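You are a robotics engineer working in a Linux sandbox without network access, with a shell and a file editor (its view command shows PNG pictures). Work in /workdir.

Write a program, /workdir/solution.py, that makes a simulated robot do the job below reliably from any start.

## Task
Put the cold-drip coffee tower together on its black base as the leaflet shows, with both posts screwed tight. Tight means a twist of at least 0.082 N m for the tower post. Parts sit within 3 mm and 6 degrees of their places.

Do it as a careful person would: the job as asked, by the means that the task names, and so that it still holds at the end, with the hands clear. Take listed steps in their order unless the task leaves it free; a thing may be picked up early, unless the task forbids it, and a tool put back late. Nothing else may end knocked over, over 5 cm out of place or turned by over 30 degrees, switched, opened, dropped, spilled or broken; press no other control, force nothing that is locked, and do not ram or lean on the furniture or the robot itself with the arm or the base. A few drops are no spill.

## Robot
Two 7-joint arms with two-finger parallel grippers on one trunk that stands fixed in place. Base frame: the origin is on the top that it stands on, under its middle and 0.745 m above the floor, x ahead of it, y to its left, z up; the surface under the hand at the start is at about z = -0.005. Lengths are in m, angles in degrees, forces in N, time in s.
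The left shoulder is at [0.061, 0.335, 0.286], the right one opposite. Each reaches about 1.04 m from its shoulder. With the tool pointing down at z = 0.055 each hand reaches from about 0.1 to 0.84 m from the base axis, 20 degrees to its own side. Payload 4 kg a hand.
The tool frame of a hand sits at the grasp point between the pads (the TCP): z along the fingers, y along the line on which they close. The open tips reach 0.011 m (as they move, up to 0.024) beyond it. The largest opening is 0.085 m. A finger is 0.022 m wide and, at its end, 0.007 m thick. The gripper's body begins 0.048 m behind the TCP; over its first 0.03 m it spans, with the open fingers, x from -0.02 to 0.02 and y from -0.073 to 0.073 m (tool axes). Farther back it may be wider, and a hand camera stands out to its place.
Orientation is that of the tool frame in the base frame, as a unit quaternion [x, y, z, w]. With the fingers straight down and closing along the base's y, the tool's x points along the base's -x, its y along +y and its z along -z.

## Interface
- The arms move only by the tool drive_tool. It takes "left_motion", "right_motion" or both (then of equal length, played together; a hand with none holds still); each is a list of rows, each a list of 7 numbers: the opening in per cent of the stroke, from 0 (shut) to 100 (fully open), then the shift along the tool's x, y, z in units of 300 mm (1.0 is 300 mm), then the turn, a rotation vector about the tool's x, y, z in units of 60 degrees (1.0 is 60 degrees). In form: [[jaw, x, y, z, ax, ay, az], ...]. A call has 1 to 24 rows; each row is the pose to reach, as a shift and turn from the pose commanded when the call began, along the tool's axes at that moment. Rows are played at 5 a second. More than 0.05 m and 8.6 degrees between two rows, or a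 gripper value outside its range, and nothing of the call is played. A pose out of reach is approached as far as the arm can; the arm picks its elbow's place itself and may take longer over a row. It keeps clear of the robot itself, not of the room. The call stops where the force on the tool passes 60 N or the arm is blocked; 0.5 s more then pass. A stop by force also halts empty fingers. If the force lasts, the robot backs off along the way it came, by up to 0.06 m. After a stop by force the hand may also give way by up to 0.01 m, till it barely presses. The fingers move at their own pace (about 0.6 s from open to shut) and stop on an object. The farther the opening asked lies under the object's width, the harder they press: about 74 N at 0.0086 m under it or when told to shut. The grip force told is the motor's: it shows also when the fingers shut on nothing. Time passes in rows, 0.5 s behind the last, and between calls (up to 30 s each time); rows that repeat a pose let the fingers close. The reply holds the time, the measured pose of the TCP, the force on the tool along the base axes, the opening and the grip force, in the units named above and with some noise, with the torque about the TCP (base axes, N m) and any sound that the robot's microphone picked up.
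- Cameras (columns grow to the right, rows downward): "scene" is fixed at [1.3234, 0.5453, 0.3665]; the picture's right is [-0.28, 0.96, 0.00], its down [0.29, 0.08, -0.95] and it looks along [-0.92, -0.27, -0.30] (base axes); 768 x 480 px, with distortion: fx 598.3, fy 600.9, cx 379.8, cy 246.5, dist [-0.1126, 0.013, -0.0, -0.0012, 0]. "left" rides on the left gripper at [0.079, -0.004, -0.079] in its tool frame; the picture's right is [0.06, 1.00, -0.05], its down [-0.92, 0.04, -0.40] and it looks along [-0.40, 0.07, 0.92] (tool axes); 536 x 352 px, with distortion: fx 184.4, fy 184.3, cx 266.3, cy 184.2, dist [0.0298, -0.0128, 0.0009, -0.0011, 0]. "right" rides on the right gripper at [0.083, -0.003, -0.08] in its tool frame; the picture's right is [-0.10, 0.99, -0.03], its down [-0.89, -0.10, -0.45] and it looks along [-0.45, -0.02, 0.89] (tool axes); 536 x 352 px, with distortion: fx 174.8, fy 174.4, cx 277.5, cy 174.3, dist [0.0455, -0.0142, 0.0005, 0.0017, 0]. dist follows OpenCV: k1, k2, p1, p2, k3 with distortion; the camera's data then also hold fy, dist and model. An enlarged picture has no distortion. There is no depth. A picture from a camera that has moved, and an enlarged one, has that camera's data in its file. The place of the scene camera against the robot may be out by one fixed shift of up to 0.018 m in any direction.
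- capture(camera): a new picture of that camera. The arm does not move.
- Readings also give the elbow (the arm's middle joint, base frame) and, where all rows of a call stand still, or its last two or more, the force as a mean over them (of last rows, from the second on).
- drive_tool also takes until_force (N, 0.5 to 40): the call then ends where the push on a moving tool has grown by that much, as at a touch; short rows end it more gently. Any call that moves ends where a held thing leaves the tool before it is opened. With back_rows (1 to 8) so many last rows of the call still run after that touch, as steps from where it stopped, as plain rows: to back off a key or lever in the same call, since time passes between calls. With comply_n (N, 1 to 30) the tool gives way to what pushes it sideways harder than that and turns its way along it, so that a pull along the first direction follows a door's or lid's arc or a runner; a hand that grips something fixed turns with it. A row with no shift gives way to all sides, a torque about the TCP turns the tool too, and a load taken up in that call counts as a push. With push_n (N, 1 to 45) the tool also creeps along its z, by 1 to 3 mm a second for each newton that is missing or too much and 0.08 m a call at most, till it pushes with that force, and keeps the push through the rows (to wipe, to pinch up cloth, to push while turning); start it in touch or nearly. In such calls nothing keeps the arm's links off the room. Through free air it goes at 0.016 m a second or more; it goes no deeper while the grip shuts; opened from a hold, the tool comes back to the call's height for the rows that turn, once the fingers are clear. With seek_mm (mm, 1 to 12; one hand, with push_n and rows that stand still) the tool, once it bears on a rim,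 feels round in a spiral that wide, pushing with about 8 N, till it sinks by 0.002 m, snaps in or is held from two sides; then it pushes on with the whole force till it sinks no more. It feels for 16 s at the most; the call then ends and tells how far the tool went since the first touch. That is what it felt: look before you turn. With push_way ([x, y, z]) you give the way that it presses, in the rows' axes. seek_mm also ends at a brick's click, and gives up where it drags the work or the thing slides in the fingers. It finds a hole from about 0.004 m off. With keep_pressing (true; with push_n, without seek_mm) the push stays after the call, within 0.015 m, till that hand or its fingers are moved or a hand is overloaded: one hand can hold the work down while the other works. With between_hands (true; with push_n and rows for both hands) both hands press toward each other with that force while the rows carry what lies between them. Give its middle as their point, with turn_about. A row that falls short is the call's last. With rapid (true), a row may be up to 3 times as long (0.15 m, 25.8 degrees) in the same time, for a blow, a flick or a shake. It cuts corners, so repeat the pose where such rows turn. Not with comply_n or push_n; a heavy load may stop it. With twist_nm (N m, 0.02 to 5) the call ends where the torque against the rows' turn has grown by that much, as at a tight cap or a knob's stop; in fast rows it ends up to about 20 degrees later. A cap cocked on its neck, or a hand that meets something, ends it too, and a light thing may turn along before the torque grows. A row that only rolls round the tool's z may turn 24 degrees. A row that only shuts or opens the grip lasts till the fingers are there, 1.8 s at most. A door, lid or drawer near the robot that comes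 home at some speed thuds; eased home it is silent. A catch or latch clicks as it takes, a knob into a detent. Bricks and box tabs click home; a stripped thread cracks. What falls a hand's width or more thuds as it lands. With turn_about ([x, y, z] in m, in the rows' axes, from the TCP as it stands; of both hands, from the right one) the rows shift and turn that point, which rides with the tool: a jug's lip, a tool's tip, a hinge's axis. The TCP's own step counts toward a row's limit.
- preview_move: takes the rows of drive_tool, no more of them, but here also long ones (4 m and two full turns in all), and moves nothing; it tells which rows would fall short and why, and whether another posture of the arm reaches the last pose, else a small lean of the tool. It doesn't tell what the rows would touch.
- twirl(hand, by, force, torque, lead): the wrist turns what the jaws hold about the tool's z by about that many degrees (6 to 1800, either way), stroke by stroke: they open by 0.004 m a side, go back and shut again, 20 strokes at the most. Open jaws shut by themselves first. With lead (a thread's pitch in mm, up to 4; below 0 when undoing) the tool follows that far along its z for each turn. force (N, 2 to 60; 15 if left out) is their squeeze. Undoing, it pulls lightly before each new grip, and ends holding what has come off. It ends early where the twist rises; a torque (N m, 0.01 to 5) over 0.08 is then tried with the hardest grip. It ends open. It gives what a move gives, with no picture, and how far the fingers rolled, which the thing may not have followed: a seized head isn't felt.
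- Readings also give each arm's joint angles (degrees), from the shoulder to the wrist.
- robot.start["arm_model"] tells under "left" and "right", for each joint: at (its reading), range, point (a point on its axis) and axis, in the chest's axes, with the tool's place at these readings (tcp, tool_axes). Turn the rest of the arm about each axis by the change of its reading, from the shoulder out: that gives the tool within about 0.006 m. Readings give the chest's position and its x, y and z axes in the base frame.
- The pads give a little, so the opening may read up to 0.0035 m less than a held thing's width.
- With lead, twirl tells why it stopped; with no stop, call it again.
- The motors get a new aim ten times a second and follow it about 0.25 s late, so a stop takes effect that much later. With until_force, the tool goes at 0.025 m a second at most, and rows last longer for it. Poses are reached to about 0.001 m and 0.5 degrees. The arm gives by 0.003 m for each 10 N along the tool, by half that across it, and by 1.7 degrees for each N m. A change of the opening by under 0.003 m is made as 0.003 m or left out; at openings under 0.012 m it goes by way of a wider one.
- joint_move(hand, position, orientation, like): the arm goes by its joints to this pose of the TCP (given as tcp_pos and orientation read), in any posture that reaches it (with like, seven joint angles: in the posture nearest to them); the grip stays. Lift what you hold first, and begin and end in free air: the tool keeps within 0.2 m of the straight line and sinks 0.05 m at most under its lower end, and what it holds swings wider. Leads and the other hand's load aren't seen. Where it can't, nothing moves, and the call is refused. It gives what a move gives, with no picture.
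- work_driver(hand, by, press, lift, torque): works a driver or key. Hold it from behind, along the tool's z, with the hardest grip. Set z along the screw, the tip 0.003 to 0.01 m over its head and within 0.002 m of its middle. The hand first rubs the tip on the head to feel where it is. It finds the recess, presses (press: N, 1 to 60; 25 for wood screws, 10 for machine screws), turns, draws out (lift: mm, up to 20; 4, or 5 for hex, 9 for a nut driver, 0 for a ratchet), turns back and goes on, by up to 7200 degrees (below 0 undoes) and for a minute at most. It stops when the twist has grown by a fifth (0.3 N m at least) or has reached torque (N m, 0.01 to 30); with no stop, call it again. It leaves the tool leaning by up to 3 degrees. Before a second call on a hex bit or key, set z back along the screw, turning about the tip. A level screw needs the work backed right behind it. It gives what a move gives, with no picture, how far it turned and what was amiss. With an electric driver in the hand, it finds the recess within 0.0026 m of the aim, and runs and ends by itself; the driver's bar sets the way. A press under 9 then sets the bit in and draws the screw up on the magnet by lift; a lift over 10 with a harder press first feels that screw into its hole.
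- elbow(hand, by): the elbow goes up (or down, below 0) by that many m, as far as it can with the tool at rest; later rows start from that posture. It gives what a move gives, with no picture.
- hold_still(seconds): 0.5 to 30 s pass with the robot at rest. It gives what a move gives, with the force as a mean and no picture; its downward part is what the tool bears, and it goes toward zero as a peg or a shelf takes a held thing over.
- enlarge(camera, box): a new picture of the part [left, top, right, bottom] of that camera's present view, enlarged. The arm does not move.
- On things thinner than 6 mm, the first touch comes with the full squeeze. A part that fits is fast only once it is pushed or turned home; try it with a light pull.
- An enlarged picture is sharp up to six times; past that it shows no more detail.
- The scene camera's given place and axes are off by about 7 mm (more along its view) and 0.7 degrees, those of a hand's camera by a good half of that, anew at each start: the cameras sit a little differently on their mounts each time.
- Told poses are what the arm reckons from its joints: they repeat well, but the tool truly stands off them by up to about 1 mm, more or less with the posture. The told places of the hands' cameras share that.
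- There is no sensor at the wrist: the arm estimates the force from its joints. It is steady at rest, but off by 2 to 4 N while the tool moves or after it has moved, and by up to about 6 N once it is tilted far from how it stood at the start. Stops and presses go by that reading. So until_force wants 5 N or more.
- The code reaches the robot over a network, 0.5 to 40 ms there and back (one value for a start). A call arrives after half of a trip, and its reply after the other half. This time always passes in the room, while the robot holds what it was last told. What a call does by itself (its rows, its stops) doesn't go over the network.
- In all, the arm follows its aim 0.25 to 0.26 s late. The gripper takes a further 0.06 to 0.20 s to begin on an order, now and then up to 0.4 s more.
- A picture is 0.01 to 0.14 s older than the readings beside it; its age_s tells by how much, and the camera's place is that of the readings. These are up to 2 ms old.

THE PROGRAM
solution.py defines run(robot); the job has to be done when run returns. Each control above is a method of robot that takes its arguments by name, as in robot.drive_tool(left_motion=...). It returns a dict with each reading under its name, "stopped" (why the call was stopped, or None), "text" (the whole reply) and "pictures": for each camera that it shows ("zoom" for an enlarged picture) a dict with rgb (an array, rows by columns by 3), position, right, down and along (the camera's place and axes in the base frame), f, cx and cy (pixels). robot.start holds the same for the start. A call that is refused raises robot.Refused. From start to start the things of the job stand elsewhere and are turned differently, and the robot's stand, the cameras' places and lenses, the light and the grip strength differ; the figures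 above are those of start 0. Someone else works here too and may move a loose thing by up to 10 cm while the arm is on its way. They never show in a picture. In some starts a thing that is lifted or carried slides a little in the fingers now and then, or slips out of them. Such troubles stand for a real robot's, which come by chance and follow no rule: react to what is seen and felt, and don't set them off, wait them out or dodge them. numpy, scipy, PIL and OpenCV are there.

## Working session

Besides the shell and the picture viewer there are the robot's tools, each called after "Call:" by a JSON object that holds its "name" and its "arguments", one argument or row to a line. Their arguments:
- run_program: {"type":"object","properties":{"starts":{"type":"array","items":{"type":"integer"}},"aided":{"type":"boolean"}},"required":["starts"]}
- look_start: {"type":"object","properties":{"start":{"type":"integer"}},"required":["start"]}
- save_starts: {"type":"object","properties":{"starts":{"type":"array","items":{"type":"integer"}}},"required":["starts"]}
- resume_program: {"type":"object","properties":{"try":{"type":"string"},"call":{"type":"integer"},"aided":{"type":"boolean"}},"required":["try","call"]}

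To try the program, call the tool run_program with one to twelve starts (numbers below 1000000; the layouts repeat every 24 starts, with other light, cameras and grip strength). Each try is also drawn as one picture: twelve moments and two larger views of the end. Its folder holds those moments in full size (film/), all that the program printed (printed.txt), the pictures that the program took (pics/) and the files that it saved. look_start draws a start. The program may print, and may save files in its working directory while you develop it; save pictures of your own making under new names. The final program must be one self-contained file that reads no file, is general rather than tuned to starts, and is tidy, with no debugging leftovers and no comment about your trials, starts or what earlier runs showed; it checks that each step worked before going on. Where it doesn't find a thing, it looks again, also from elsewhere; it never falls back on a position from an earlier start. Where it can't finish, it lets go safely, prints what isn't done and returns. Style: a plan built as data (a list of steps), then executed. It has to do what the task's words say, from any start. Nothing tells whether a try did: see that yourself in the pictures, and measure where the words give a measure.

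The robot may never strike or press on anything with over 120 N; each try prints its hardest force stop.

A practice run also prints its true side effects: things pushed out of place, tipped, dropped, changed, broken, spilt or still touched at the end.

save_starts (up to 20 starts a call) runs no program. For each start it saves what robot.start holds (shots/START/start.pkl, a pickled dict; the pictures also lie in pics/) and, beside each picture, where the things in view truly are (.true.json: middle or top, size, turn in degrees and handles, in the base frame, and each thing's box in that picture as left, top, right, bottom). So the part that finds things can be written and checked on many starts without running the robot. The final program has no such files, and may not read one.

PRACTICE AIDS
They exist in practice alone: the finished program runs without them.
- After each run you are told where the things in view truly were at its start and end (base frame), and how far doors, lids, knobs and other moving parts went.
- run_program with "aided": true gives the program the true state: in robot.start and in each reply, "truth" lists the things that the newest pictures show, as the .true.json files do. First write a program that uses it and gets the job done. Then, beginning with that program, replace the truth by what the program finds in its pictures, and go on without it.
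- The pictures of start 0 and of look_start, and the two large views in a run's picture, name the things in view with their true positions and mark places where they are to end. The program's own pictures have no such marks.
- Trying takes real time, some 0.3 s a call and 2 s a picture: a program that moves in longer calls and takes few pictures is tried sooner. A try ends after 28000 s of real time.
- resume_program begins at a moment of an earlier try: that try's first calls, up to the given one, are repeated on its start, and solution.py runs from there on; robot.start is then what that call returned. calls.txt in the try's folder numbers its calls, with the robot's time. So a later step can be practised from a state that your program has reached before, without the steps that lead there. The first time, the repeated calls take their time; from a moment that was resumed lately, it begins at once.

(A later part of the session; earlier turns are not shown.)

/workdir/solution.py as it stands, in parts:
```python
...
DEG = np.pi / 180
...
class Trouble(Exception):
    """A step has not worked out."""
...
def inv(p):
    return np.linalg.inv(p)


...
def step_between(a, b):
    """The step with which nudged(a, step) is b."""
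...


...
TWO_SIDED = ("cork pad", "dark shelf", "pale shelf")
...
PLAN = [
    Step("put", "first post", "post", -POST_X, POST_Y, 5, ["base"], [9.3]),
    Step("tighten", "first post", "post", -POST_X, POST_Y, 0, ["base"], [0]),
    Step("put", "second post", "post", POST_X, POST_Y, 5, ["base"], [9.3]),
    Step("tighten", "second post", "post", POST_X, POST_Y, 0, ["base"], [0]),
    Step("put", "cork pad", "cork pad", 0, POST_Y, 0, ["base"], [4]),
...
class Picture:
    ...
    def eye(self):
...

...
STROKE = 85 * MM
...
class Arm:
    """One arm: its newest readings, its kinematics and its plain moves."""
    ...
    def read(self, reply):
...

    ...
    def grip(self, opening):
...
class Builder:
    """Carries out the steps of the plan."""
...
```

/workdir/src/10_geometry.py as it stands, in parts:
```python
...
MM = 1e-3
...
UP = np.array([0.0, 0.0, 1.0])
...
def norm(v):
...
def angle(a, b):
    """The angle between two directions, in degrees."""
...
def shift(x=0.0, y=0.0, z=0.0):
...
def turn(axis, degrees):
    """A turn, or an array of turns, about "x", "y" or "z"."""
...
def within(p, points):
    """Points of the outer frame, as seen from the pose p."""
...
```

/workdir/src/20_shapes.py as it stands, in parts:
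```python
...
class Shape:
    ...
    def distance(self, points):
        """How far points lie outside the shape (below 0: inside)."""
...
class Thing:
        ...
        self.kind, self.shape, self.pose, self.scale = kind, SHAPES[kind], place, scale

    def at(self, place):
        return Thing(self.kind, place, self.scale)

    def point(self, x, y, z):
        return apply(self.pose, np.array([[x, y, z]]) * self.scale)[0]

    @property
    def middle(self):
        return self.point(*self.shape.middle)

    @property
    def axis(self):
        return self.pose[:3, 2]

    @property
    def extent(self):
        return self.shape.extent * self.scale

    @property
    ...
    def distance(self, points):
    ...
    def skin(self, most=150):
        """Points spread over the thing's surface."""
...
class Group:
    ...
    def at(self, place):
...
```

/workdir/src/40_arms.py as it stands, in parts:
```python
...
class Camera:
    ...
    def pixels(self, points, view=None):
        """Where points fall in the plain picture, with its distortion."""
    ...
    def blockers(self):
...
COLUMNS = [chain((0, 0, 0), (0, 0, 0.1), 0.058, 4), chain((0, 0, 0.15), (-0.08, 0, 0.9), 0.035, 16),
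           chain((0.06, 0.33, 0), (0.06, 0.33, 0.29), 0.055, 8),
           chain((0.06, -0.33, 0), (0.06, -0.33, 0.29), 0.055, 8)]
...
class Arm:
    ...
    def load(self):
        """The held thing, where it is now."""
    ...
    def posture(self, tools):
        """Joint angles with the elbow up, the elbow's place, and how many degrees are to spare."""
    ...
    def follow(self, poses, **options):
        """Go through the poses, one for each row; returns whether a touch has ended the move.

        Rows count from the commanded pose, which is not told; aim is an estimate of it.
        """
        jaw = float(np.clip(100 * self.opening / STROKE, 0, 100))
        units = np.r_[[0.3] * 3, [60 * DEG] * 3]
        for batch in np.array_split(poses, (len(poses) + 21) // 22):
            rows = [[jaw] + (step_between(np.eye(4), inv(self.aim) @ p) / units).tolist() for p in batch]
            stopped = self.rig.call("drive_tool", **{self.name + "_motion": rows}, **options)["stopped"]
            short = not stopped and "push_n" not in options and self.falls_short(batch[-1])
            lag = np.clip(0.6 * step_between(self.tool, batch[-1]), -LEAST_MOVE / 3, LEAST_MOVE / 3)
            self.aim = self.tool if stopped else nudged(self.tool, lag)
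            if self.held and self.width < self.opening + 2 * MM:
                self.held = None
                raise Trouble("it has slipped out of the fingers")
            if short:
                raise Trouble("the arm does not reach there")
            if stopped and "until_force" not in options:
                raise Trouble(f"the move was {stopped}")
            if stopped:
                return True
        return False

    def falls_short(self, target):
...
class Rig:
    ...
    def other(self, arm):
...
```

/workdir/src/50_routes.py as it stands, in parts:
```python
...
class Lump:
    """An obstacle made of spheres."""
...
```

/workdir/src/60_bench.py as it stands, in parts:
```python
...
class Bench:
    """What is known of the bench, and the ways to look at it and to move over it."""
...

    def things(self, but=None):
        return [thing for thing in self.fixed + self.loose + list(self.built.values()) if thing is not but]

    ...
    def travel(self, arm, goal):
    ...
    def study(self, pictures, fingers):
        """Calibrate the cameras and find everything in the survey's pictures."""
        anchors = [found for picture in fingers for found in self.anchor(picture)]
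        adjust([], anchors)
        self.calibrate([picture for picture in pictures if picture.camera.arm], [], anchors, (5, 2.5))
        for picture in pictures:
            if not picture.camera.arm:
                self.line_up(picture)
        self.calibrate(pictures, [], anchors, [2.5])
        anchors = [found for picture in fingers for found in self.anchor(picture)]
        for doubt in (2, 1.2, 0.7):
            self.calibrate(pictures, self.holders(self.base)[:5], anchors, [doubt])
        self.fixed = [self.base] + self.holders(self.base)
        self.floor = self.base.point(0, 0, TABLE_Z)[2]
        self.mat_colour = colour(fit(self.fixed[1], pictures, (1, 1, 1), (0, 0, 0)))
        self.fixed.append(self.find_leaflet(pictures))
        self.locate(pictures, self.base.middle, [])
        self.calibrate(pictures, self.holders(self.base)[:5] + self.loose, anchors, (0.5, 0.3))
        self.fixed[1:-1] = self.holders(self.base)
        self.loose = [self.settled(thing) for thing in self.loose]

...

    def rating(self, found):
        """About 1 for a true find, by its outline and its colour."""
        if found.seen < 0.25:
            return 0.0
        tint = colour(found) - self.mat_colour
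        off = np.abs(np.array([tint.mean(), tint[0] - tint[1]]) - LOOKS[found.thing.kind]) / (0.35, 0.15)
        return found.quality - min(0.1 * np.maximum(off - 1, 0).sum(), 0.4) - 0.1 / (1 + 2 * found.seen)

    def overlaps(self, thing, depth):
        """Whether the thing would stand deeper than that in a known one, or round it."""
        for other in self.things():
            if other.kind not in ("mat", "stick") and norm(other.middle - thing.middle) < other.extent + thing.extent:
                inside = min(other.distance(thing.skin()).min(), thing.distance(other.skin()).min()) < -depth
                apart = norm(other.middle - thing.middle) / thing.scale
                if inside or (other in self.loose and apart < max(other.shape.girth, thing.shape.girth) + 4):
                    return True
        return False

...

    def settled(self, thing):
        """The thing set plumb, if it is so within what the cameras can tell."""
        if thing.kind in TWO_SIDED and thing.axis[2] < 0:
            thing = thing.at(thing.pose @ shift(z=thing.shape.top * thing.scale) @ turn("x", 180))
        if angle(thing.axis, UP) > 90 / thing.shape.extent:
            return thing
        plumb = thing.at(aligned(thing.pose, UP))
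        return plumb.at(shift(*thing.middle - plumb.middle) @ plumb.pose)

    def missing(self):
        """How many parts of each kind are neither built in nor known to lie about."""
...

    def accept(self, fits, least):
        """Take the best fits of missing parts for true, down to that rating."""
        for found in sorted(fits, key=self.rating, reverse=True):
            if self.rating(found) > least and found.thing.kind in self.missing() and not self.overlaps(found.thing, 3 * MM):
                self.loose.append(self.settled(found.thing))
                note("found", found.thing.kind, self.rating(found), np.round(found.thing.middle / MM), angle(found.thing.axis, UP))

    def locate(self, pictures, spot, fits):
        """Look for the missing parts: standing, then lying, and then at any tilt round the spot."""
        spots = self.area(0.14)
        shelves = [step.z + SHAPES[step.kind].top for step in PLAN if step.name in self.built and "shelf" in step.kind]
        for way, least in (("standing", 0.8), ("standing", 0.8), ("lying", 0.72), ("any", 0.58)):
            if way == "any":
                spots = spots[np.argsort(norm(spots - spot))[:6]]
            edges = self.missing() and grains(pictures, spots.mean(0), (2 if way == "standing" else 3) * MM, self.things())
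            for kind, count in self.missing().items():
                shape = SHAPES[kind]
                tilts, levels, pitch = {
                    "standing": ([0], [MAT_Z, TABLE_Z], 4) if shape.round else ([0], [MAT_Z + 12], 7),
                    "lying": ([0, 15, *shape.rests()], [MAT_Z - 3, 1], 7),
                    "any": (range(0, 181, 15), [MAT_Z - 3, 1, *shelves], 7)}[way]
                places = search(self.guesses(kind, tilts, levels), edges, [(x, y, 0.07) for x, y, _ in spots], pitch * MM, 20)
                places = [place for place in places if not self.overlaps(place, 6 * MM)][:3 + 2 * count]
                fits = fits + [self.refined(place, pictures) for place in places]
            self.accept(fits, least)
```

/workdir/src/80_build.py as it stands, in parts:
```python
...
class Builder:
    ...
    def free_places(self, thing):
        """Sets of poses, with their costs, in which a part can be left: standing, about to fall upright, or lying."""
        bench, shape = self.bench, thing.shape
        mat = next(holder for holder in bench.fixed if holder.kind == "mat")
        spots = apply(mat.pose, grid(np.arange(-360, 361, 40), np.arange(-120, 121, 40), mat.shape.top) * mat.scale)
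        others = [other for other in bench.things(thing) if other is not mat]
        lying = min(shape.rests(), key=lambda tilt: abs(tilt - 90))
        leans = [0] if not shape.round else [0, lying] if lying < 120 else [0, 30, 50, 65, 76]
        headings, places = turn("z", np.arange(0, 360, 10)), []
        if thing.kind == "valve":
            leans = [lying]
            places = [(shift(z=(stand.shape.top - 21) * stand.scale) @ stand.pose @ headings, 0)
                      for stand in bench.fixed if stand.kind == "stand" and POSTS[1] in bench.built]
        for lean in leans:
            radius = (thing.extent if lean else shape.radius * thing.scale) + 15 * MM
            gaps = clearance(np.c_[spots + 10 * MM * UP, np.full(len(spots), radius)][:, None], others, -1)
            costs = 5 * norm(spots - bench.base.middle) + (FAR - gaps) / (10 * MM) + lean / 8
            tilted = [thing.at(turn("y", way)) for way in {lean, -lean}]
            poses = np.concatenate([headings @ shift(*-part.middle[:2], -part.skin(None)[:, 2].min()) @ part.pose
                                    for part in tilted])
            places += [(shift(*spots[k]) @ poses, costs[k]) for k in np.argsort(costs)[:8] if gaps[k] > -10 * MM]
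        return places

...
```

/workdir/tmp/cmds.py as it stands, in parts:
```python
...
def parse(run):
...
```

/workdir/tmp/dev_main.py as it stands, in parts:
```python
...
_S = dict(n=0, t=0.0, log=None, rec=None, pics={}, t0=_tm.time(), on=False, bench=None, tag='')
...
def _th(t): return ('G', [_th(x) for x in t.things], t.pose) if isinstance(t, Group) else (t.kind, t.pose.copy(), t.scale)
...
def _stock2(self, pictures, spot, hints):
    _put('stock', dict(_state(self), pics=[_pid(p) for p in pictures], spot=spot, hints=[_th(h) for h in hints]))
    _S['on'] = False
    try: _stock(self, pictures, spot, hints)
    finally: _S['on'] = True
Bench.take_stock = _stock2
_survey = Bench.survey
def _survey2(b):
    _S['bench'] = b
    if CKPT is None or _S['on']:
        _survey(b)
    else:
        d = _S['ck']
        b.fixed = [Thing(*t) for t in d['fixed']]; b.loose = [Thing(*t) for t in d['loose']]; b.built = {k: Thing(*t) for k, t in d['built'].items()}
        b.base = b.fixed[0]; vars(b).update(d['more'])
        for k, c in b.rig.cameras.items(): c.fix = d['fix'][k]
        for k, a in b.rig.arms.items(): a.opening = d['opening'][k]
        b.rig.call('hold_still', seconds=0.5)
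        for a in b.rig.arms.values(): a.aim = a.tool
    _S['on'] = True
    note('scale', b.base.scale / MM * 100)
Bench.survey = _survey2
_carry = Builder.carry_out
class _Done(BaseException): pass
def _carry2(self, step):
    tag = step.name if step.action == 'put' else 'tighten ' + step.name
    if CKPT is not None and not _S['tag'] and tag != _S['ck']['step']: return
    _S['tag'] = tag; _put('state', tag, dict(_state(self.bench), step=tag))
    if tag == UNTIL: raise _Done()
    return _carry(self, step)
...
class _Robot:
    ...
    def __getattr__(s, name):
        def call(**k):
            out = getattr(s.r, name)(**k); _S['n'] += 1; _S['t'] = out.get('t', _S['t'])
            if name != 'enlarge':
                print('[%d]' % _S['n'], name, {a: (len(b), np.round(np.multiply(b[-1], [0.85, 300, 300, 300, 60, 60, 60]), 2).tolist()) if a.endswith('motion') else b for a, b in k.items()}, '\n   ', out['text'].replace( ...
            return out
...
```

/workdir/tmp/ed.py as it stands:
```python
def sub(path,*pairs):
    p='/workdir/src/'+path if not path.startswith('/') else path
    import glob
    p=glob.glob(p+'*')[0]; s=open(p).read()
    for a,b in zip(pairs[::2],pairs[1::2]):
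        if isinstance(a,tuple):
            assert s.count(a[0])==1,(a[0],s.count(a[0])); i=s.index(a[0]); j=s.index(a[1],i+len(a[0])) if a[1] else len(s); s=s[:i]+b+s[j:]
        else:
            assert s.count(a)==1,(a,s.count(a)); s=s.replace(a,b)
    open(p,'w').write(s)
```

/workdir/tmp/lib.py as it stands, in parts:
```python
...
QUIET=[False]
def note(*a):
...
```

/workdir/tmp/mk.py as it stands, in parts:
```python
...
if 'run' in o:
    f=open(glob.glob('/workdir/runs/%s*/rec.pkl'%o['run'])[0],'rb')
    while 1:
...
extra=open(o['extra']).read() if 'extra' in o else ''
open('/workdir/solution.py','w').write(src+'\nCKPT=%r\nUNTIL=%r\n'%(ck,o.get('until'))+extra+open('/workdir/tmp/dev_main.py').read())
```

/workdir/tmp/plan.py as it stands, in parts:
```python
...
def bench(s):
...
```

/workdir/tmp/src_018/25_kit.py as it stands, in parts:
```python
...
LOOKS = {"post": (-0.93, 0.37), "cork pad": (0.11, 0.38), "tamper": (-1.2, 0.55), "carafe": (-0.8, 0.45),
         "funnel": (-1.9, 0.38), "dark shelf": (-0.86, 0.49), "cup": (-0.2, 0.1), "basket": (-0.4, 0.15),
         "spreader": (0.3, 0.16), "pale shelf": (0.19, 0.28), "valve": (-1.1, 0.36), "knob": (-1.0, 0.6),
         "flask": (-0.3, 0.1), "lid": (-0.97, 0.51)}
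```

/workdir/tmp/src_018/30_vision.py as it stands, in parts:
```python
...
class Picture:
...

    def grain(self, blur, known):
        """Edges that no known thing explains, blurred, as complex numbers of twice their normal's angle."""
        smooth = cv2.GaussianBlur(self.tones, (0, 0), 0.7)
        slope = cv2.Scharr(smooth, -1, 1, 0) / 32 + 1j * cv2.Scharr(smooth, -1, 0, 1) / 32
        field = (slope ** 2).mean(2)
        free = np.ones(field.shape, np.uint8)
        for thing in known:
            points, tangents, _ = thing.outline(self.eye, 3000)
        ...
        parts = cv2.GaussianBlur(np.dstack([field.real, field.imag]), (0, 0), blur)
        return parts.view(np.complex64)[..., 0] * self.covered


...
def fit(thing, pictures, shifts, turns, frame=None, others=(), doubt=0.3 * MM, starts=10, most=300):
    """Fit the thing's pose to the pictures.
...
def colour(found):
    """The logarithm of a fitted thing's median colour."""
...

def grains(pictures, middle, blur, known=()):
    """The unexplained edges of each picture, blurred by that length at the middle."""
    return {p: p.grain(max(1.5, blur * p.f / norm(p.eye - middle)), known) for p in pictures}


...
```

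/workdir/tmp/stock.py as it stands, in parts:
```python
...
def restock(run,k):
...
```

View /workdir/tmp/a.png

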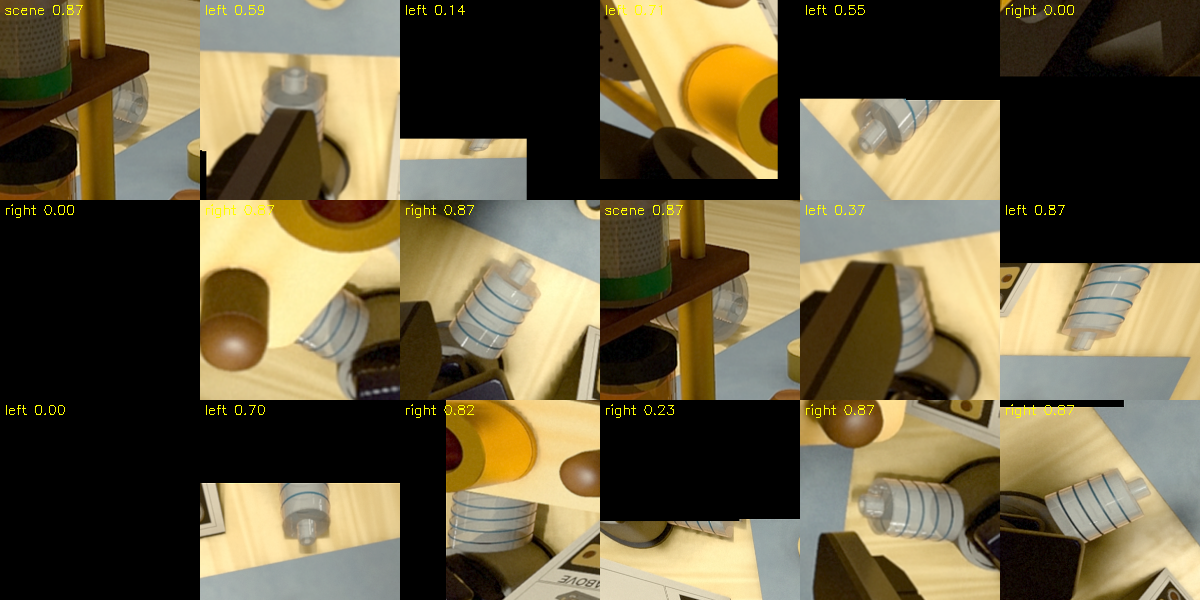

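```bash
cd /workdir/tmp && cat > t.py <<'E'
from ed import sub
sub('60_','''        return [other for other in self.things(but or thing) if other.kind not in ("mat", "stick", "leaflet")
                and norm(other.middle - thing.middle) < 0.15 + other.extent]''','''        return [other for other in self.things(but or thing) if other.kind not in ("mat", "stick", "leaflet")
                and (other in self.built.values() or norm(other.middle - thing.middle) < 0.15 + other.extent)]''')
E
python t.py; cat > t2.py <<'E'
from stock import *
import lib
QUIET[0]=True
ref=Bench.refined
def refined(s,t,p,but=None):
    f=ref(s,t,p,but)
    if t.kind=='flask': print('  ',np.round(t.middle/MM),round(angle(t.axis,UP)),'->',np.round(f.thing.middle/MM),round(angle(f.thing.axis,UP)),'q %.2f r %.2f seen %.1f'%(f.quality,s.rating(f),f.seen))
    return f
Bench.refined=refined
for k in (2,3):
    print(k); restock('018_start1',k)
E
python t2.py > o0 & timeout 500 python study.py 17 15 2>&1 | tail -5; wait; cat o0
```

```text
                           ~~~~~~~^^^^^^^^
  File "/workdir/tmp/study.py", line 14, in studied
    print(s,'%.0f+%.0fs'%(t1-t0,time.time()-t1),'scale %.4f'%(B.base.scale/SC[s]),bad,['%s %.2f'%a[1:3] for a in L if a[2]<0.83 or not a[3]],flush=True)
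                                                                                                                      ^^^^^^^^^
ValueError: The truth value of an array with more than one element is ambiguous. Use a.any() or a.all()
2
   [78. 59. 25.] 90 -> [79. 59. 25.] 90 q 0.95 r 0.90 seen 2.2
   [401. -28. 310.] 0 -> [402. -27. 309.] 3 q 0.39 r 0.10 seen 4.3
3
   [401. -28. 310.] 0 -> [402. -28. 309.] 1 q 0.37 r 0.36 seen 5.5
   [ 226. -114.   40.] 0 -> [ 225. -114.   35.] 2 q 0.59 r 0.44 seen 7.5
   [ 90. 398.  40.] 0 -> [ 89. 395.  38.] 3 q 0.26 r 0.23 seen 3.0
   [-138.  122.   40.] 0 -> [-138.  123.   43.] 4 q 0.50 r 0.22 seen 0.8
   [ 98. 394.  48.] 0 -> [ 96. 393.  46.] 3 q 0.27 r 0.23 seen 3.3
   [42.  2. 40.] 0 -> [42.  2. 40.] 0 q 0.00 r 0.00 seen 0.0
   [ 226. -114.   40.] 0 -> [ 225. -114.   35.] 2 q 0.59 r 0.44 seen 7.5
   [ 90. 398.  40.] 0 -> [ 89. 395.  38.] 3 q 0.26 r 0.23 seen 3.0
   [-138.  122.   40.] 0 -> [-138.  123.   43.] 4 q 0.50 r 0.22 seen 0.8
   [ 98. 394.  48.] 0 -> [ 96. 393.  46.] 3 q 0.27 r 0.23 seen 3.3
   [42.  2. 40.] 0 -> [42.  2. 40.] 0 q 0.00 r 0.00 seen 0.0
   [-16. 383.  31.] 90 -> [-14. 388.  29.] 90 q 1.14 r 0.00 seen 0.2
   [ 40. 341.  55.] 90 -> [ 40. 341.  55.] 90 q 0.00 r 0.00 seen 0.0
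   [ 12. 355.  55.] 90 -> [ 12. 355.  55.] 90 q 0.00 r 0.00 seen 0.0
   [26.  5. 64.] 44 -> [26.  5. 64.] 44 q 0.00 r 0.00 seen 0.0
   [ 47. 355.  55.] 90 -> [ 48. 358.  55.] 92 q 0.43 r 0.33 seen 0.4
   [-16. 383.  31.] 90 -> [-14. 388.  29.] 90 q 1.14 r 0.00 seen 0.2
   [ 40. 341.  55.] 90 -> [ 40. 341.  55.] 90 q 0.00 r 0.00 seen 0.0
   [ 47. 355.  55.] 90 -> [ 48. 358.  55.] 92 q 0.43 r 0.33 seen 0.4
   [ 12. 355.  55.] 90 -> [ 12. 355.  55.] 90 q 0.00 r 0.00 seen 0.0
   [ 54. 334.  55.] 90 -> [ 54. 334.  55.] 90 q 0.00 r 0.00 seen 0.0
```

```bash
cd /workdir/tmp && cat > t.py <<'E'
from ed import sub
sub('30_',
'''    def grain(self, blur, known):
''','''    def open_view(self, screens):
        """Which pixels show neither the robot nor one of the screens."""
        free = self.covered.astype(np.uint8)
        depths = within(self.pose, self.blockers[:, :3])[:, 2]
        for pixel, radius, depth in zip(self.pixels(self.blockers[:, :3]), self.blockers[:, 3], depths):
            if depth > 1.5 * radius:
                cv2.circle(free, pixel.astype(int).tolist(), int(self.f * (radius + MM) / depth), 0, -1)
        for thing in screens:
            cv2.fillConvexPoly(free, cv2.convexHull(self.pixels(thing.skin()).astype(np.int32)), 0)
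        return free

    def grain(self, blur, known, screens):
''',
'''        free = np.ones(field.shape, np.uint8)
''','''        view = self.open_view(screens)
        free = view.copy()
''',
'[..., 0] * self.covered','[..., 0] * view',
'def grains(pictures, middle, blur, known=()):','def grains(pictures, middle, blur, known=(), screens=()):',
'norm(p.eye - middle)), known)','norm(p.eye - middle)), known, screens)')
sub('60_',
'''            edges = self.missing() and grains(pictures, spots.mean(0), (2 if way == "standing" else 3) * MM, self.things())
''','''            screens = [thing for thing in self.things() if thing.middle[2] > self.floor + 0.11
                       and (way != "any" or thing in self.fixed)]
            blur = (2 if way == "standing" else 3) * MM
            edges = self.missing() and grains(pictures, spots.mean(0), blur, self.things(), screens)
''',
'''                    return True
        return False
''','''                    return True
        return Lump(np.vstack(COLUMNS)).distance(thing.middle[None])[0] < 0
''')
E
python t.py; sed -i 's/if a\[2\]<0.83 or not a\[3\]/if a[0]=="found" and a[2]<0.83/' study.py; python t2.py > o0 & timeout 550 python study.py 17 15 2>&1 | tail -5; wait; cat o0
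```

```text
17 4+44s scale 1.0011 ['lid off 3.9 tilt 0/0', 'funnel off 21.4 tilt 7/20'] ['knob 0.82', 'funnel 0.61']
15 4+46s scale 0.9995 [] []
2
   [78. 59. 25.] 90 -> [79. 59. 25.] 90 q 0.95 r 0.90 seen 2.2
   [401. -28. 310.] 0 -> [402. -27. 309.] 3 q 0.39 r 0.10 seen 4.3
3
   [401. -28. 310.] 0 -> [402. -28. 309.] 1 q 0.37 r 0.36 seen 5.5
   [58. 30. 48.] 0 -> [57. 34. 47.] 3 q 0.58 r 0.52 seen 1.8
   [58.  6. 48.] 0 -> [59.  6. 48.] 3 q 0.61 r 0.39 seen 1.7
   [146. -34.  40.] 0 -> [143. -36.  38.] 2 q 0.45 r 0.41 seen 5.6
   [458. -70.  40.] 0 -> [459. -68.  39.] 3 q 0.39 r -0.02 seen 3.3
   [130. -42.  48.] 0 -> [131. -45.  49.] 2 q 0.43 r 0.41 seen 5.3
   [58. 30. 48.] 0 -> [57. 34. 47.] 3 q 0.58 r 0.52 seen 1.8
   [58.  6. 48.] 0 -> [59.  6. 48.] 3 q 0.61 r 0.39 seen 1.7
   [146. -34.  40.] 0 -> [143. -36.  38.] 2 q 0.45 r 0.41 seen 5.6
   [458. -70.  40.] 0 -> [459. -68.  39.] 3 q 0.39 r -0.02 seen 3.3
   [130. -42.  48.] 0 -> [131. -45.  49.] 2 q 0.43 r 0.41 seen 5.3
   [54. 40. 31.] 90 -> [52. 39. 25.] 90 q 0.91 r 0.87 seen 2.4
   [68. 47. 31.] 90 -> [61. 46. 25.] 90 q 0.91 r 0.84 seen 3.2
   [75. 26. 64.] 44 -> [72. 28. 65.] 44 q 0.54 r 0.51 seen 3.1
   [103.  68.  40.] 44 -> [100.  66.  43.] 45 q 0.50 r 0.45 seen 5.2
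   [54. 19. 46.] 15 -> [55. 15. 48.] 16 q 0.63 r 0.55 seen 1.5
```

```bash
cd /workdir/tmp && cat > t.py <<'E'
from ed import sub
sub('20_',
'''    def point(self, x, y, z):''','''    def flipped(self):
        return self.at(self.pose @ shift(z=self.shape.top * self.scale) @ turn("x", 180))

    def point(self, x, y, z):''')
sub('60_',
'thing = thing.at(thing.pose @ shift(z=thing.shape.top * thing.scale) @ turn("x", 180))','thing = thing.flipped()',
('    def rating(','    def overlaps'),'''    def rating(self, found):
        """About 1 for a true find, by its outline, its colour and how it meets the ground."""
        if found.seen < 0.25:
            return 0.0
        tint = colour(found) - self.mat_colour
        off = np.abs(np.array([tint.mean(), tint[0] - tint[1]]) - LOOKS[found.thing.kind]) / (0.35, 0.15)
        points = within(self.mat.pose, found.thing.skin()) / self.mat.scale
        ground = self.mat.shape.top * (np.abs(points[:, :2]) < self.mat.shape.stretch - 3).all(1)
        return (found.quality - min(0.1 * np.maximum(off - 1, 0).sum(), 0.4) - 0.1 / (1 + 2 * found.seen)
                - 0.04 * max(0, (ground - points[:, 2]).max() - 2.5) + 0.03 * (found.thing.axis[2] - 1))

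''',
'''    def settled(self, thing):''','''    def likeliest(self, found):
        """The best of a fit and its look-alikes: turned end for end and, if it lies, slid along its axis."""
        pictures = [t.picture for t in found.traces]
        slides = (0, -14, 14, -28, 28) if abs(found.thing.axis[2]) < 0.8 else (0,)
        alike = [thing.at(thing.pose @ shift(z=slide * thing.scale))
                 for slide in slides for thing in (found.thing, found.thing.flipped())]
        fits = [found] + [self.refined(thing, pictures) for thing in alike[1:]]
        note("   alike", np.array([self.rating(f) for f in fits]))
        return max(fits, key=self.rating)

    def settled(self, thing):''',
('    def accept(','    def locate'),'''    def accept(self, fits, least):
        """Take the best fits of missing parts for true, down to that rating."""
        for found in sorted(fits, key=self.rating, reverse=True):
            if found.thing.kind in self.missing() and self.rating(found) > least - 0.1 \\
                    and not self.overlaps(found.thing, 6 * MM):
                found = self.likeliest(found)
                if self.rating(found) > least and not self.overlaps(found.thing, 3 * MM):
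                    self.loose.append(self.settled(found.thing))
                    note("found", found.thing.kind, self.rating(found), np.round(found.thing.middle / MM), angle(found.thing.axis, UP))

''',
'''    def things(self, but=None):''','''    @property
    def mat(self):
        return next(thing for thing in self.fixed if thing.kind == "mat")

    def things(self, but=None):''',
'colour(fit(self.fixed[1], pictures','colour(fit(self.mat, pictures')
sub('80_','''        bench, shape = self.bench, thing.shape
        mat = next(holder for holder in bench.fixed if holder.kind == "mat")
''','''        bench, mat, shape = self.bench, self.bench.mat, thing.shape
''')
E
python t.py; cat > t2.py <<'E'
from stock import *
import lib
for run,k in eval(sys.argv[1]):
    L=[]; lib.note=lambda *a:L.append(a); t0=time.time(); restock(run,k); out=[]
    for a,b in zip(L,L[1:]):
        if b[0]=='found': out.append('%s%s'%(b[1][:4],a[1]) + (str(b[3]) if b[4]>20 else ''))
    print(run,k,'%.0fs'%(time.time()-t0),*out,[a for a in L if a[0]=='DISPLACED'])
E
python t2.py "[('018_start1',3),('018_start1',0),('018_start0',0)]" > o0 & python t2.py "[('018_start20',0),('018_start20',1),('018_start3',0),('018_start1',1)]" ; wait; cat o0
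```

```text
018_start20 0 9s spre[1.12 0.68] pale[1.1  1.04] dark[1.06 0.98] flas[1.03 0.79] cara[1.02 0.84] knob[1.   0.89] valv[0.95 0.31] knob[0.93 0.8 ] cup[0.91 0.49] funn[0.88 0.54] lid[0.85 0.12] bask[ 0.8   0.31  0.35  0.23  0.45  0.1   0.14  0.18  0.23 -0.02][404. 378.  14.] tamp[0.93 0.24] []
018_start20 1 10s spre[1.14 0.7 ] pale[1.08 1.03] dark[1.02 0.95] knob[1.   0.89] valv[0.98 0.31] cup[0.92 0.5 ] flas[0.92 0.62] knob[0.9  0.76] lid[0.88 0.27] bask[ 0.86  0.6   0.51  0.21  0.46  0.17  0.35  0.38  0.3  -0.01][404. 379.  14.] funn[0.9  0.66] []
018_start3 0 8s pale[1.22 1.16] cara[1.17 1.  ] dark[1.15 1.09] flas[1.12 0.9 ] spre[1.1  0.71] bask[1.07 0.6 ] funn[1.03 0.66] cup[1.02 0.56] knob[1.01 0.86] knob[1.01 0.69] valv[1.   0.37] lid[0.94 0.48] tamp[1.   0.33] []
018_start1 1 28s lid[0.85 0.06] flas[0.85 0.77 0.86 0.79 0.76 0.6  0.79 0.89 0.67 0.  ][78. 59. 25.] []
018_start1 3 36s lid[0.87 0.24] flas[0.84 0.72 0.87 0.79 0.81 0.63 0.81 0.92 0.74 0.  ][78. 59. 25.] []
018_start1 0 8s pale[1.13 1.08] spre[1.08 0.7 ] dark[1.08 1.01] flas[1.05 0.84] knob[1.   0.83] knob[0.97 0.74] valv[0.94 0.37] cup[0.92 0.45] lid[0.87 0.21] funn[0.83 0.68] bask[0.83 0.32] cara[1.03 0.87] []
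018_start0 0 5s cara[1.17 1.01] bask[1.09 0.57] dark[1.08 1.02] funn[1.08 0.73] pale[1.08 1.02] knob[1.08 0.9 ] spre[1.06 0.69] flas[1.04 0.83] cup[1.04 0.5 ] knob[1.04 0.86] tamp[1.   0.31] valv[0.94 0.41] cork[0.93 0.81] lid[0.92 0.3 ] []
```

```bash
cd /workdir/tmp && cat > t.py <<'E'
from ed import sub
sub('/workdir/tmp/dev_main.py',
"and tag != _S['ck']['step']: return\n","and tag != _S['ck']['step']: return self.done.append(step)\n",
"hints=[_th(h) for h in hints]))\n","hints=[_th(h) for h in hints], truth=_truth()))\n",
"    finally: _S['on'] = True\n","""    finally: _S['on'] = True
    for t in _truth():
        k = _NAMES.get(t['name']); own = [o for o in self.loose + list(self.built.values()) if o.kind == k]
        o = min(own, key=lambda o: norm(o.middle - t['centre']), default=None)
        tilt = min(t['tilt'], 180 - t['tilt']) if k in TWO_SIDED else t['tilt']
        if k and (o is None or norm(o.middle - t['centre']) > 4 * MM or abs(angle(o.axis, UP) - tilt) > 6): note('WRONG', k, t['centre'], t['tilt'], o and (np.round(o.middle / MM), round(angle(o.axis, UP))))
_NAMES={'cork pad':'cork pad','coffee tamper':'tamper','small carafe':'carafe','funnel top':'funnel','dark tower shelf':'dark shelf','pale tower shelf':'pale shelf','brewing cup':'cup','filter basket':'basket','water spreader':'spreader','post knob':'knob','drip valve':'valve','water flask':'flask','flask lid':'lid','tower post':'post'}
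_TR = []
def _truth():
    out = []
    for n, things in _TR[::-1]:
        if n < _S.get('rev', 0): break
        for t in things:
            if 'centre' in t and not any(o['name'] == t['name'] and norm(np.subtract(o['centre'], t['centre'])) < 0.004 for o in out): out.append(t)
    return out
_review = Bench.review
def _review2(self, *a):
    _S['rev'] = _S['n'] + 1; _review(self, *a)
Bench.review = _review2
""",
"            if name != 'enlarge':\n","""            if name == 'enlarge' and out.get('truth'):
                tr = out['truth']; _TR.append((_S['n'], tr['things'] if isinstance(tr, dict) else tr))
            if name != 'enlarge':
""")
E
python t.py; cat > drops.py <<'E'
# ===== practice: let go of parts in mid-carry, to exercise the recovery =====
P_DROP = 0.55
_D = dict(left=None, rng=None, used=set())
_pick = Builder.pick
def _pick2(self, choice):
    if _D['rng'] is None: _D['rng'] = np.random.default_rng()
    _D['left'] = None
    if _S['tag'] not in _D['used']:
        _D['used'].add(_S['tag'])
        p = P_DROP.get(choice.thing.kind, 0) if isinstance(P_DROP, dict) else P_DROP
        if _D['rng'].random() < p * (0.6 if choice.thing.kind in ('post', 'knob') else 1): _D['left'] = _D['rng'].uniform(3, 38)
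    _pick(self, choice)
Builder.pick = _pick2
_follow = Arm.follow
def _follow2(self, poses, **options):
    if not self.held or _D['left'] is None or options:
        return _follow(self, poses, **options)
    if _D['left'] >= len(poses):
        _D['left'] -= len(poses) + 2.5
        return _follow(self, poses)
    k = int(max(0, _D['left'])); _D['left'] = None
    if k > 19:
        _follow(self, poses[:k - 19]); poses = poses[k - 19:]; k = 19
    units = np.r_[[0.3] * 3, [60 * DEG] * 3]
    rows = [[float(100 * (self.opening if i < k else self.width + 3 * MM) / STROKE)] + (step_between(np.eye(4), inv(self.aim) @ p) / units).tolist() for i, p in enumerate(poses[:k + 3])]
    note('DROP', self.held.kind, np.round(self.held.at(poses[k] @ self.held.pose).middle / MM), 'base', np.round(_S['bench'].base.middle / MM))
    self.rig.call('drive_tool', **{self.name + '_motion': rows})
    self.aim, self.held = self.tool, None
    self.grip(self.opening)
    raise Trouble('it has slipped out of the fingers (practice)')
Arm.follow = _follow2
_carry0 = Builder.carry_out
def _carry1(self, step):
    if self.attempt >= 5:
        gone = {step.name}
        for s in list(PLAN):
            if s.name in gone or gone & set(s.guides): gone.add(s.name); PLAN.remove(s)
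        return note('GIVEN UP', gone)
    _carry0(self, step); note('DONE', step.action, step.name)
Builder.carry_out = _carry1
E
python mk.py extra=drops.py && python -c "
import ast;ast.parse(open('/workdir/solution.py').read())" && python -m pyflakes ../solution.py 2>&1 | head; grep -n "self.seat(\|self.sits(" ../src/80*
```

```text
python3.13: No module named pyflakes
```

```bash
cd /workdir/tmp && sed 's/^P_DROP = .*/P_DROP = 1/' drops.py > x.py && python mk.py extra=x.py run=018_start1/../018_start1 step=flask; ls -d ../runs/018_start1*
```

```text
resume at call 585
../runs/018_start1
../runs/018_start10
../runs/018_start18
```

```bash
cd /workdir/tmp && sed -i "s#runs/%s\*/rec.pkl#runs/%s/rec.pkl#" mk.py && python mk.py extra=x.py run=018_start1 step=flask
```

```text
resume at call 684
```

Call:
{"name": "resume_program", "arguments": {
  "try": "018_start1",
  "call": 684,
  "aided": true
}}

```text
start 1: the program ran to its end; ended at 1632 s after 680 calls; force stops 0; side effects: none; picture: runs/019_start1/film.png
truly, at the start (base frame, m): cork pad middle [0.517, 0.16, 0.013], turned -115.0 degrees; coffee tamper middle [0.549, -0.066, 0.034], turned -152.0 degrees; small carafe middle [0.311, 0.258, 0.04], turned -165.0 degrees; funnel top middle [0.299, 0.366, 0.016], turned 155.0 degrees; dark tower shelf middle [0.629, -0.159, 0.022], turned 133.0 degrees; pale tower shelf middle [0.709, -0.086, 0.022], turned 115.0 degrees; brewing cup middle [0.339, 0.137, 0.039], turned -136.0 degrees; filter basket middle [0.191, 0.334, 0.032], turned -19.0 degrees; water spreader middle [0.374, 0.29, 0.015], turned 66.0 degrees; post knob middle [0.541, -0.152, 0.019], turned -74.0 degrees; post knob middle [0.592, 0.036, 0.019],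 turned -101.0 degrees; drip valve middle [0.147, 0.202, 0.031], turned -17.0 degrees; water flask middle [0.108, 0.098, 0.048], turned -123.0 degrees; flask lid middle [0.251, 0.177, 0.021], turned 126.0 degrees; tower post middle [0.499, -0.21, 0.134], turned 108.0 degrees; tower post middle [0.564, -0.273, 0.134], turned 121.0 degrees
truly, at the end (base frame, m): cork pad middle [0.401, -0.027, 0.033], turned -147.0 degrees; coffee tamper middle [0.403, 0.061, 0.054], turned -93.0 degrees; small carafe middle [0.401, -0.028, 0.073], turned 116.0 degrees; funnel top middle [0.402, -0.028, 0.109], turned -52.0 degrees; dark tower shelf middle [0.401, -0.028, 0.145], turned 136.0 degrees; pale tower shelf middle [0.4, -0.028, 0.26], turned 136.0 degrees; brewing cup middle [0.402, -0.028, 0.166], turned 175.0 degrees; filter basket middle [0.402, -0.028, 0.185], turned -68.0 degrees; water spreader middle [0.402, -0.028, 0.212], turned -19.0 degrees; post knob middle [0.353, 0.018, 0.277], turned -45.0 degrees; post knob middle [0.448, -0.074, 0.277], turned -115.0 degrees; drip valve middle [0.4, -0.028, 0.259], turned -31.0 degrees; water flask middle [0.4, -0.029, 0.309], turned -153.0 degrees; flask lid middle [0.401, -0.029, 0.359], turned 105.0 degrees; tower post middle [0.353, 0.018, 0.154], turned -159.0 degrees; tower post middle [0.448, -0.074, 0.154], turned -140.0 degrees
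Could not put the flask: it has slipped out of the fingers (practice).
Could not put the lid: it has slipped out of the fingers (practice).
Could not look over the bench: the arm does not reach there.
Could not look over the bench: the arm does not reach there.
Could not look over the bench: the arm does not reach there.
Could not look over the bench: the arm does not reach there.
Could not look over the bench: the arm does not reach there.
Could not look over the bench: the arm does not reach there.
Could not look over the bench: the arm does not reach there.
Could not look over the bench: the arm does not reach there.
Stopped, as the arm does not reach there. Not done: the last check.
calls 1364 sim 1632s real 590s
```

```bash
cd /workdir/runs/019_start1; grep -v "sits\|lower\|settled" log.txt | cut -c1-150 | head -60; grep -h -o "out of reach[^|]*" replies.txt | cut -c40-200 | head -3;  grep -B1 "out of reach" replies.txt | head -2 | cut -c1-900
```

```text
[685 1066s 1r] scale 100.07
[685 1066s 1r] flask right 0 -0.00 0.57
[688 1072s 5r]   sight 0.71 1.00 1.24 [ 0.6 -0.5 -0.1]
[691 1074s 7r]   sight 0.70 1.00 1.22 [0.2 0.3 0.3]
[693 1076s 10r]   grip 56.30 56.04
[695 1083s 18r] DROP flask [401. -28. 349.] base [418. -10.  16.]
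[697 1086s 21r] TROUBLE put the flask it has slipped out of the fingers (practice)
[783 1145s 84r]   tower 0.66 5.23 [ 0.32  0.05  0.    0.   -0.    0.03]
[783 1145s 89r]    alike [0.94 0.34]
[783 1145s 89r] found lid 0.94 [252. 176.  21.] 0.28
[783 1145s 92r]    alike [1.14 0.87]
[783 1145s 92r] found flask 1.14 [401. -29. 309.] 0.03
[783 1145s 92r] flask is there
[783 1145s 92r] DONE put flask
[783 1145s 92r] lid right 7 2.41 1.01
[787 1166s 104r]   sight 0.66 0.90 0.75 [ 0.1 -0.6  0.2]
[790 1169s 106r]   sight 0.63 0.80 0.64 [ 0.1  0.1 -0.4]
[794 1173s 113r]   grip 19.50 19.61
[796 1180s 122r] DROP lid [401. -28. 453.] base [418. -10.  16.]
[798 1182s 124r] TROUBLE put the lid it has slipped out of the fingers (practice)
[884 1246s 190r]   tower 0.60 5.23 [-0.22 -0.04  0.    0.   -0.    0.05]
[884 1246s 199r]    alike [0.89 0.36]
[884 1246s 199r] found lid 0.89 [401. -29. 360.] 0.15
[884 1246s 199r] lid is there
[884 1246s 199r] DONE put lid
[933 1291s 241r] TROUBLE look over the bench the arm does not reach there
[1000 1342s 294r] TROUBLE look over the bench the arm does not reach there
[1061 1393s 348r] TROUBLE look over the bench the arm does not reach there
[1115 1436s 397r] TROUBLE look over the bench the arm does not reach there
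[1182 1488s 449r] TROUBLE look over the bench the arm does not reach there
[1237 1531s 493r] TROUBLE look over the bench the arm does not reach there
[1304 1581s 542r] TROUBLE look over the bench the arm does not reach there
[1361 1625s 586r] TROUBLE look over the bench the arm does not reach there
arm can: row 19 (row 19: joint 1 at its end (1 is at the shoulder); short by 0.024 m and 2.0 degrees) 
arm can: row 5 (row 5: joint 1 at its end (1 is at the shoulder); short by 0.007 m and 4.0 degrees) 
arm can: row 15 (row 15: joint 1 at its end (1 is at the shoulder); short by 0.011 m and 4.0 degrees) 
[932] drive_tool {'right_motion': (20, [85.0, -267.69, -559.55, 31.36, -4.03, 15.24, -75.73])} 
    t: 1289.3 | left_tcp_pos: [0.2706, 0.62, 0.4002] | left_orientation: [0.867, 0.498, -0.001, 0.0] | left_wrist_force: [2.8, -0.3, 2.6] | left_moment: [-0.05, 0.26, -0.1] | left_grip_width: 0.0851 | left_grasp_force: 0.1 | left_joint angles: [-51.3, 6.0, 3.3, 83.0, -0.3, 91.1, -5.1] | left_elbow: [0.0839, 0.368, 0.7042] | right_tcp_pos: [0.6252, -0.1709, 0.3739] | right_orientation: [0.989, 0.089, 0.079, 0.087] | right_wrist_force: [2.0, -0.7, -1.7] | right_moment: [0.06, 0.1, -0.06] | right_grip_width: 0.0851 | right_grasp_force: 0.0 | right_joint angles: [175.6, -52.7, 90.8, 48.3, 74.6, 113.2, -33.8] | right_elbow: [0.3912, -0.3441, 0.546] | right hand out of reach, approached as far as the arm can: row 19 (row 19: joint 1 at its end (1 is at the shoulder); short by 0.024 m and 2.0 degrees) | right joints allow a turn about the tool's z of: [140.0, -210.0] | chest position: [0.0001, 
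```

```bash
cd /workdir/tmp; cat > j3.py <<'E'
import re,sys,glob,numpy as np
for r in sorted(glob.glob('/workdir/runs/%s*'%sys.argv[1])):
    t=open(r+'/replies.txt').read()
    for a in('left','right'):
        J=np.array([eval(m) for m in re.findall(a+r'_joint angles: (\[[^]]*\])',t)]); E=np.array([eval(m) for m in re.findall(a+r'_elbow: (\[[^]]*\])',t)])
        print(r[-7:],a[0],'j2min %d elbowz %.2f'%(J[:,1].min(),E[:,2].min()),*['%d'%c[np.abs(c).argmax()] for c in np.array_split(J[4:,2],16)])
E
python j3.py 018; python j3.py 019; python - <<'E'
import pickle
s=pickle.load(open('/workdir/shots/0/start.pkl','rb')); print(s['arm_model']['right']['range'],s['arm_model']['left']['range'])
E
```

```text
_start0 l j2min -15 elbowz 0.40 -55 -62 -44 22 -14 -15 27 -33 21 21 31 -31 -12 -21 -35 -71
_start0 r j2min 5 elbowz 0.40 -55 -48 -31 -58 0 0 0 -52 4 -46 -51 -46 -44 -38 -36 -70
_start1 l j2min 6 elbowz 0.49 -73 -34 -32 -35 -100 -86 -59 -58 -58 -58 -58 -74 -89 -94 -127 -85
_start1 r j2min -22 elbowz 0.42 -52 -15 49 44 34 60 43 43 33 39 24 60 68 101 103 83
start10 l j2min 5 elbowz 0.46 -70 -15 -28 -29 -51 -43 -29 0 0 0 0 0 0 0 0 0
start10 r j2min 5 elbowz 0.40 -47 31 43 15 46 46 46 19 28 20 19 23 21 5 9 45
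start18 l j2min 5 elbowz 0.46 -65 -25 -25 -29 -9 -45 -6 -6 -6 -6 -6 -6 -6 -6 -5 -5
start18 r j2min -1 elbowz 0.43 -46 -8 43 44 28 43 -12 22 24 14 23 24 22 25 -9 37
_start2 l j2min 4 elbowz 0.34 -59 -51 -49 43 -76 -34 -28 -21 7 7 7 7 7 7 7 7
_start2 r j2min 4 elbowz 0.45 -45 -13 51 51 51 51 51 51 43 35 9 42 34 33 26 60
start20 l j2min -1 elbowz 0.29 -59 -52 -50 -27 -86 -29 -72 -87 -65 -46 -101 -55 -55 -55 -55 -55
start20 r j2min -10 elbowz 0.40 -45 -13 72 81 52 76 77 82 86 83 84 83 82 75 76 85
_start3 l j2min 5 elbowz 0.43 -60 -24 -23 -26 -83 -53 -26 -26 -26 -26 -26 -26 -26 -26 -26 -26
_start3 r j2min -8 elbowz 0.42 -46 49 45 46 32 57 28 36 47 36 50 58 55 40 39 70
_start5 l j2min 5 elbowz 0.43 -59 -3 -24 -27 -37 -28 10 10 10 10 10 10 10 10 10 10
_start5 r j2min 1 elbowz 0.45 -45 -12 47 38 58 58 30 32 31 25 28 35 34 19 19 51
_start1 l j2min 5 elbowz 0.53 -94 -90 -51 -122 -81 -71 -67 -114 -116 -92 -67 -31 -52 -86 -59 -70
_start1 r j2min -59 elbowz 0.51 54 54 81 81 96 96 74 133 134 134 73 122 122 88 99 114
[[-175.0, 175.0], [-126.0, 126.0], [-175.0, 175.0], [2.0, 145.0], [-175.0, 175.0], [-117.0, 117.0], [-175.0, 175.0]] [[-175.0, 175.0], [-126.0, 126.0], [-175.0, 175.0], [2.0, 145.0], [-175.0, 175.0], [-117.0, 117.0], [-175.0, 175.0]]
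```

```bash
cd /workdir/tmp && cat > t.py <<'E'
from ed import sub
sub('40_','''    def swing(self, tool):''','''    def raise_elbow(self):
        """Bring the elbow back up to where posture has it, for it strays as the arm moves."""
        off = self.posture(self.tool)[1] - self.elbow
        if norm(off) > 45 * MM:
            with contextlib.suppress(Trouble):
                self.rig.call("elbow", hand=self.name, by=float(abs(off[2]) + 10 * MM))
            self.aim = self.tool
            note("   elbow", np.round(off / MM), np.round((self.posture(self.tool)[1] - self.elbow) / MM))

    def swing(self, tool):''')
sub('60_','''        for leg in legs:
            arm.follow(leg)
''','''        arm.follow(legs[0])
        arm.raise_elbow()
        arm.follow(legs[1])
''','''        self.travel(arm, arm.home)
''','''        self.travel(arm, arm.home)
        if abs(arm.joints[2]) > 30:
            arm.swing(arm.home)
''')
E
python t.py;  python mk.py extra=x.py run=018_start1 step=flask
```

```text
resume at call 684
```

Call:
{"name": "resume_program", "arguments": {
  "try": "018_start1",
  "call": 684,
  "aided": true
}}

```text
start 1: the program ran to its end; ended at 2913 s after 1823 calls; force stops 2, the hardest at 60 N; side effects: none; picture: runs/020_start1/film.png
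truly, at the start (base frame, m): cork pad middle [0.517, 0.16, 0.013], turned -115.0 degrees; coffee tamper middle [0.549, -0.066, 0.034], turned -152.0 degrees; small carafe middle [0.311, 0.258, 0.04], turned -165.0 degrees; funnel top middle [0.299, 0.366, 0.016], turned 155.0 degrees; dark tower shelf middle [0.629, -0.159, 0.022], turned 133.0 degrees; pale tower shelf middle [0.709, -0.086, 0.022], turned 115.0 degrees; brewing cup middle [0.339, 0.137, 0.039], turned -136.0 degrees; filter basket middle [0.191, 0.334, 0.032], turned -19.0 degrees; water spreader middle [0.374, 0.29, 0.015], turned 66.0 degrees; post knob middle [0.541, -0.152, 0.019], turned -74.0 degrees; post knob middle [0.592, 0.036, 0.019], turned -101.0 degrees; drip valve middle [0.147, 0.202, 0.031], turned -17.0 degrees; water flask middle [0.108, 0.098, 0.048], turned -123.0 degrees; flask lid middle [0.251, 0.177, 0.021], turned 126.0 degrees; tower post middle [0.499, -0.21, 0.134], turned 108.0 degrees; tower post middle [0.564, -0.273, 0.134], turned 121.0 degrees
truly, at the end (base frame, m): cork pad middle [0.408, -0.035, 0.033], turned -146.0 degrees; coffee tamper middle [0.407, 0.054, 0.054], turned -93.0 degrees; small carafe middle [0.403, -0.034, 0.073], turned 129.0 degrees; funnel top middle [0.403, -0.033, 0.109], turned -39.0 degrees; dark tower shelf middle [0.406, -0.034, 0.145], turned 136.0 degrees; pale tower shelf middle [0.406, -0.035, 0.26], turned 136.0 degrees; brewing cup middle [0.407, -0.035, 0.166], turned 176.0 degrees; filter basket middle [0.408, -0.034, 0.185], turned -63.0 degrees; water spreader middle [0.409, -0.035, 0.212], turned -12.0 degrees; post knob middle [0.358, 0.011, 0.277], turned -150.0 degrees; post knob middle [0.454, -0.08, 0.277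], turned -107.0 degrees; drip valve middle [0.241, -0.066, 0.017], turned -145.0 degrees; water flask middle [0.287, -0.104, 0.029], turned -82.0 degrees; flask lid middle [0.252, 0.175, 0.021], turned 126.0 degrees; tower post middle [0.358, 0.011, 0.154], turned -159.0 degrees; tower post middle [0.454, -0.08, 0.154], turned -139.0 degrees
Could not put the flask: it has slipped out of the fingers (practice).
Could not look over the bench: the move was stopped in row 6 (right hand): the held thing left the tool; the commanded pose is now the measured one.
Could not put the carafe: there is no way to take it.
Could not put the carafe: the move was stopped in row 6 (left hand): the force on the tool passed its limit at 60 N (the readings are from after the stop); the commanded pose is now the measured one.
Could not put the carafe: the move was stopped in row 9 (left hand): the force on the tool passed its limit at 60 N (the readings are from after the stop); the commanded pose is now the measured one.
Could not put the carafe: there is no free way for the arm.
Could not put the carafe: there is no free way for the arm.
Could not put the spreader: the arm does not reach there.
Could not look over the bench: the move was stopped in row 3 (left hand): the held thing left the tool; the commanded pose is now the measured one.
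Could not put the spreader: the arm does not reach there.
Could not look over the bench: the arm does not reach there.
Could not put the spreader: the arm does not reach there.
Could not look over the bench: the arm does not reach there.
Could not put the spreader: the arm does not reach there.
Could not look over the bench: the arm does not reach there.
Could not put the spreader: it is not where it was.
Could not put the valve: it is not to be seen.
Could not put the valve: it is not where it was.
Could not put the valve: it is not where it was.
Could not put the valve: it is not to be seen.
Could not put the valve: it is not where it was.
The tower is built.
calls 2507 sim 2913s real 3860s
```

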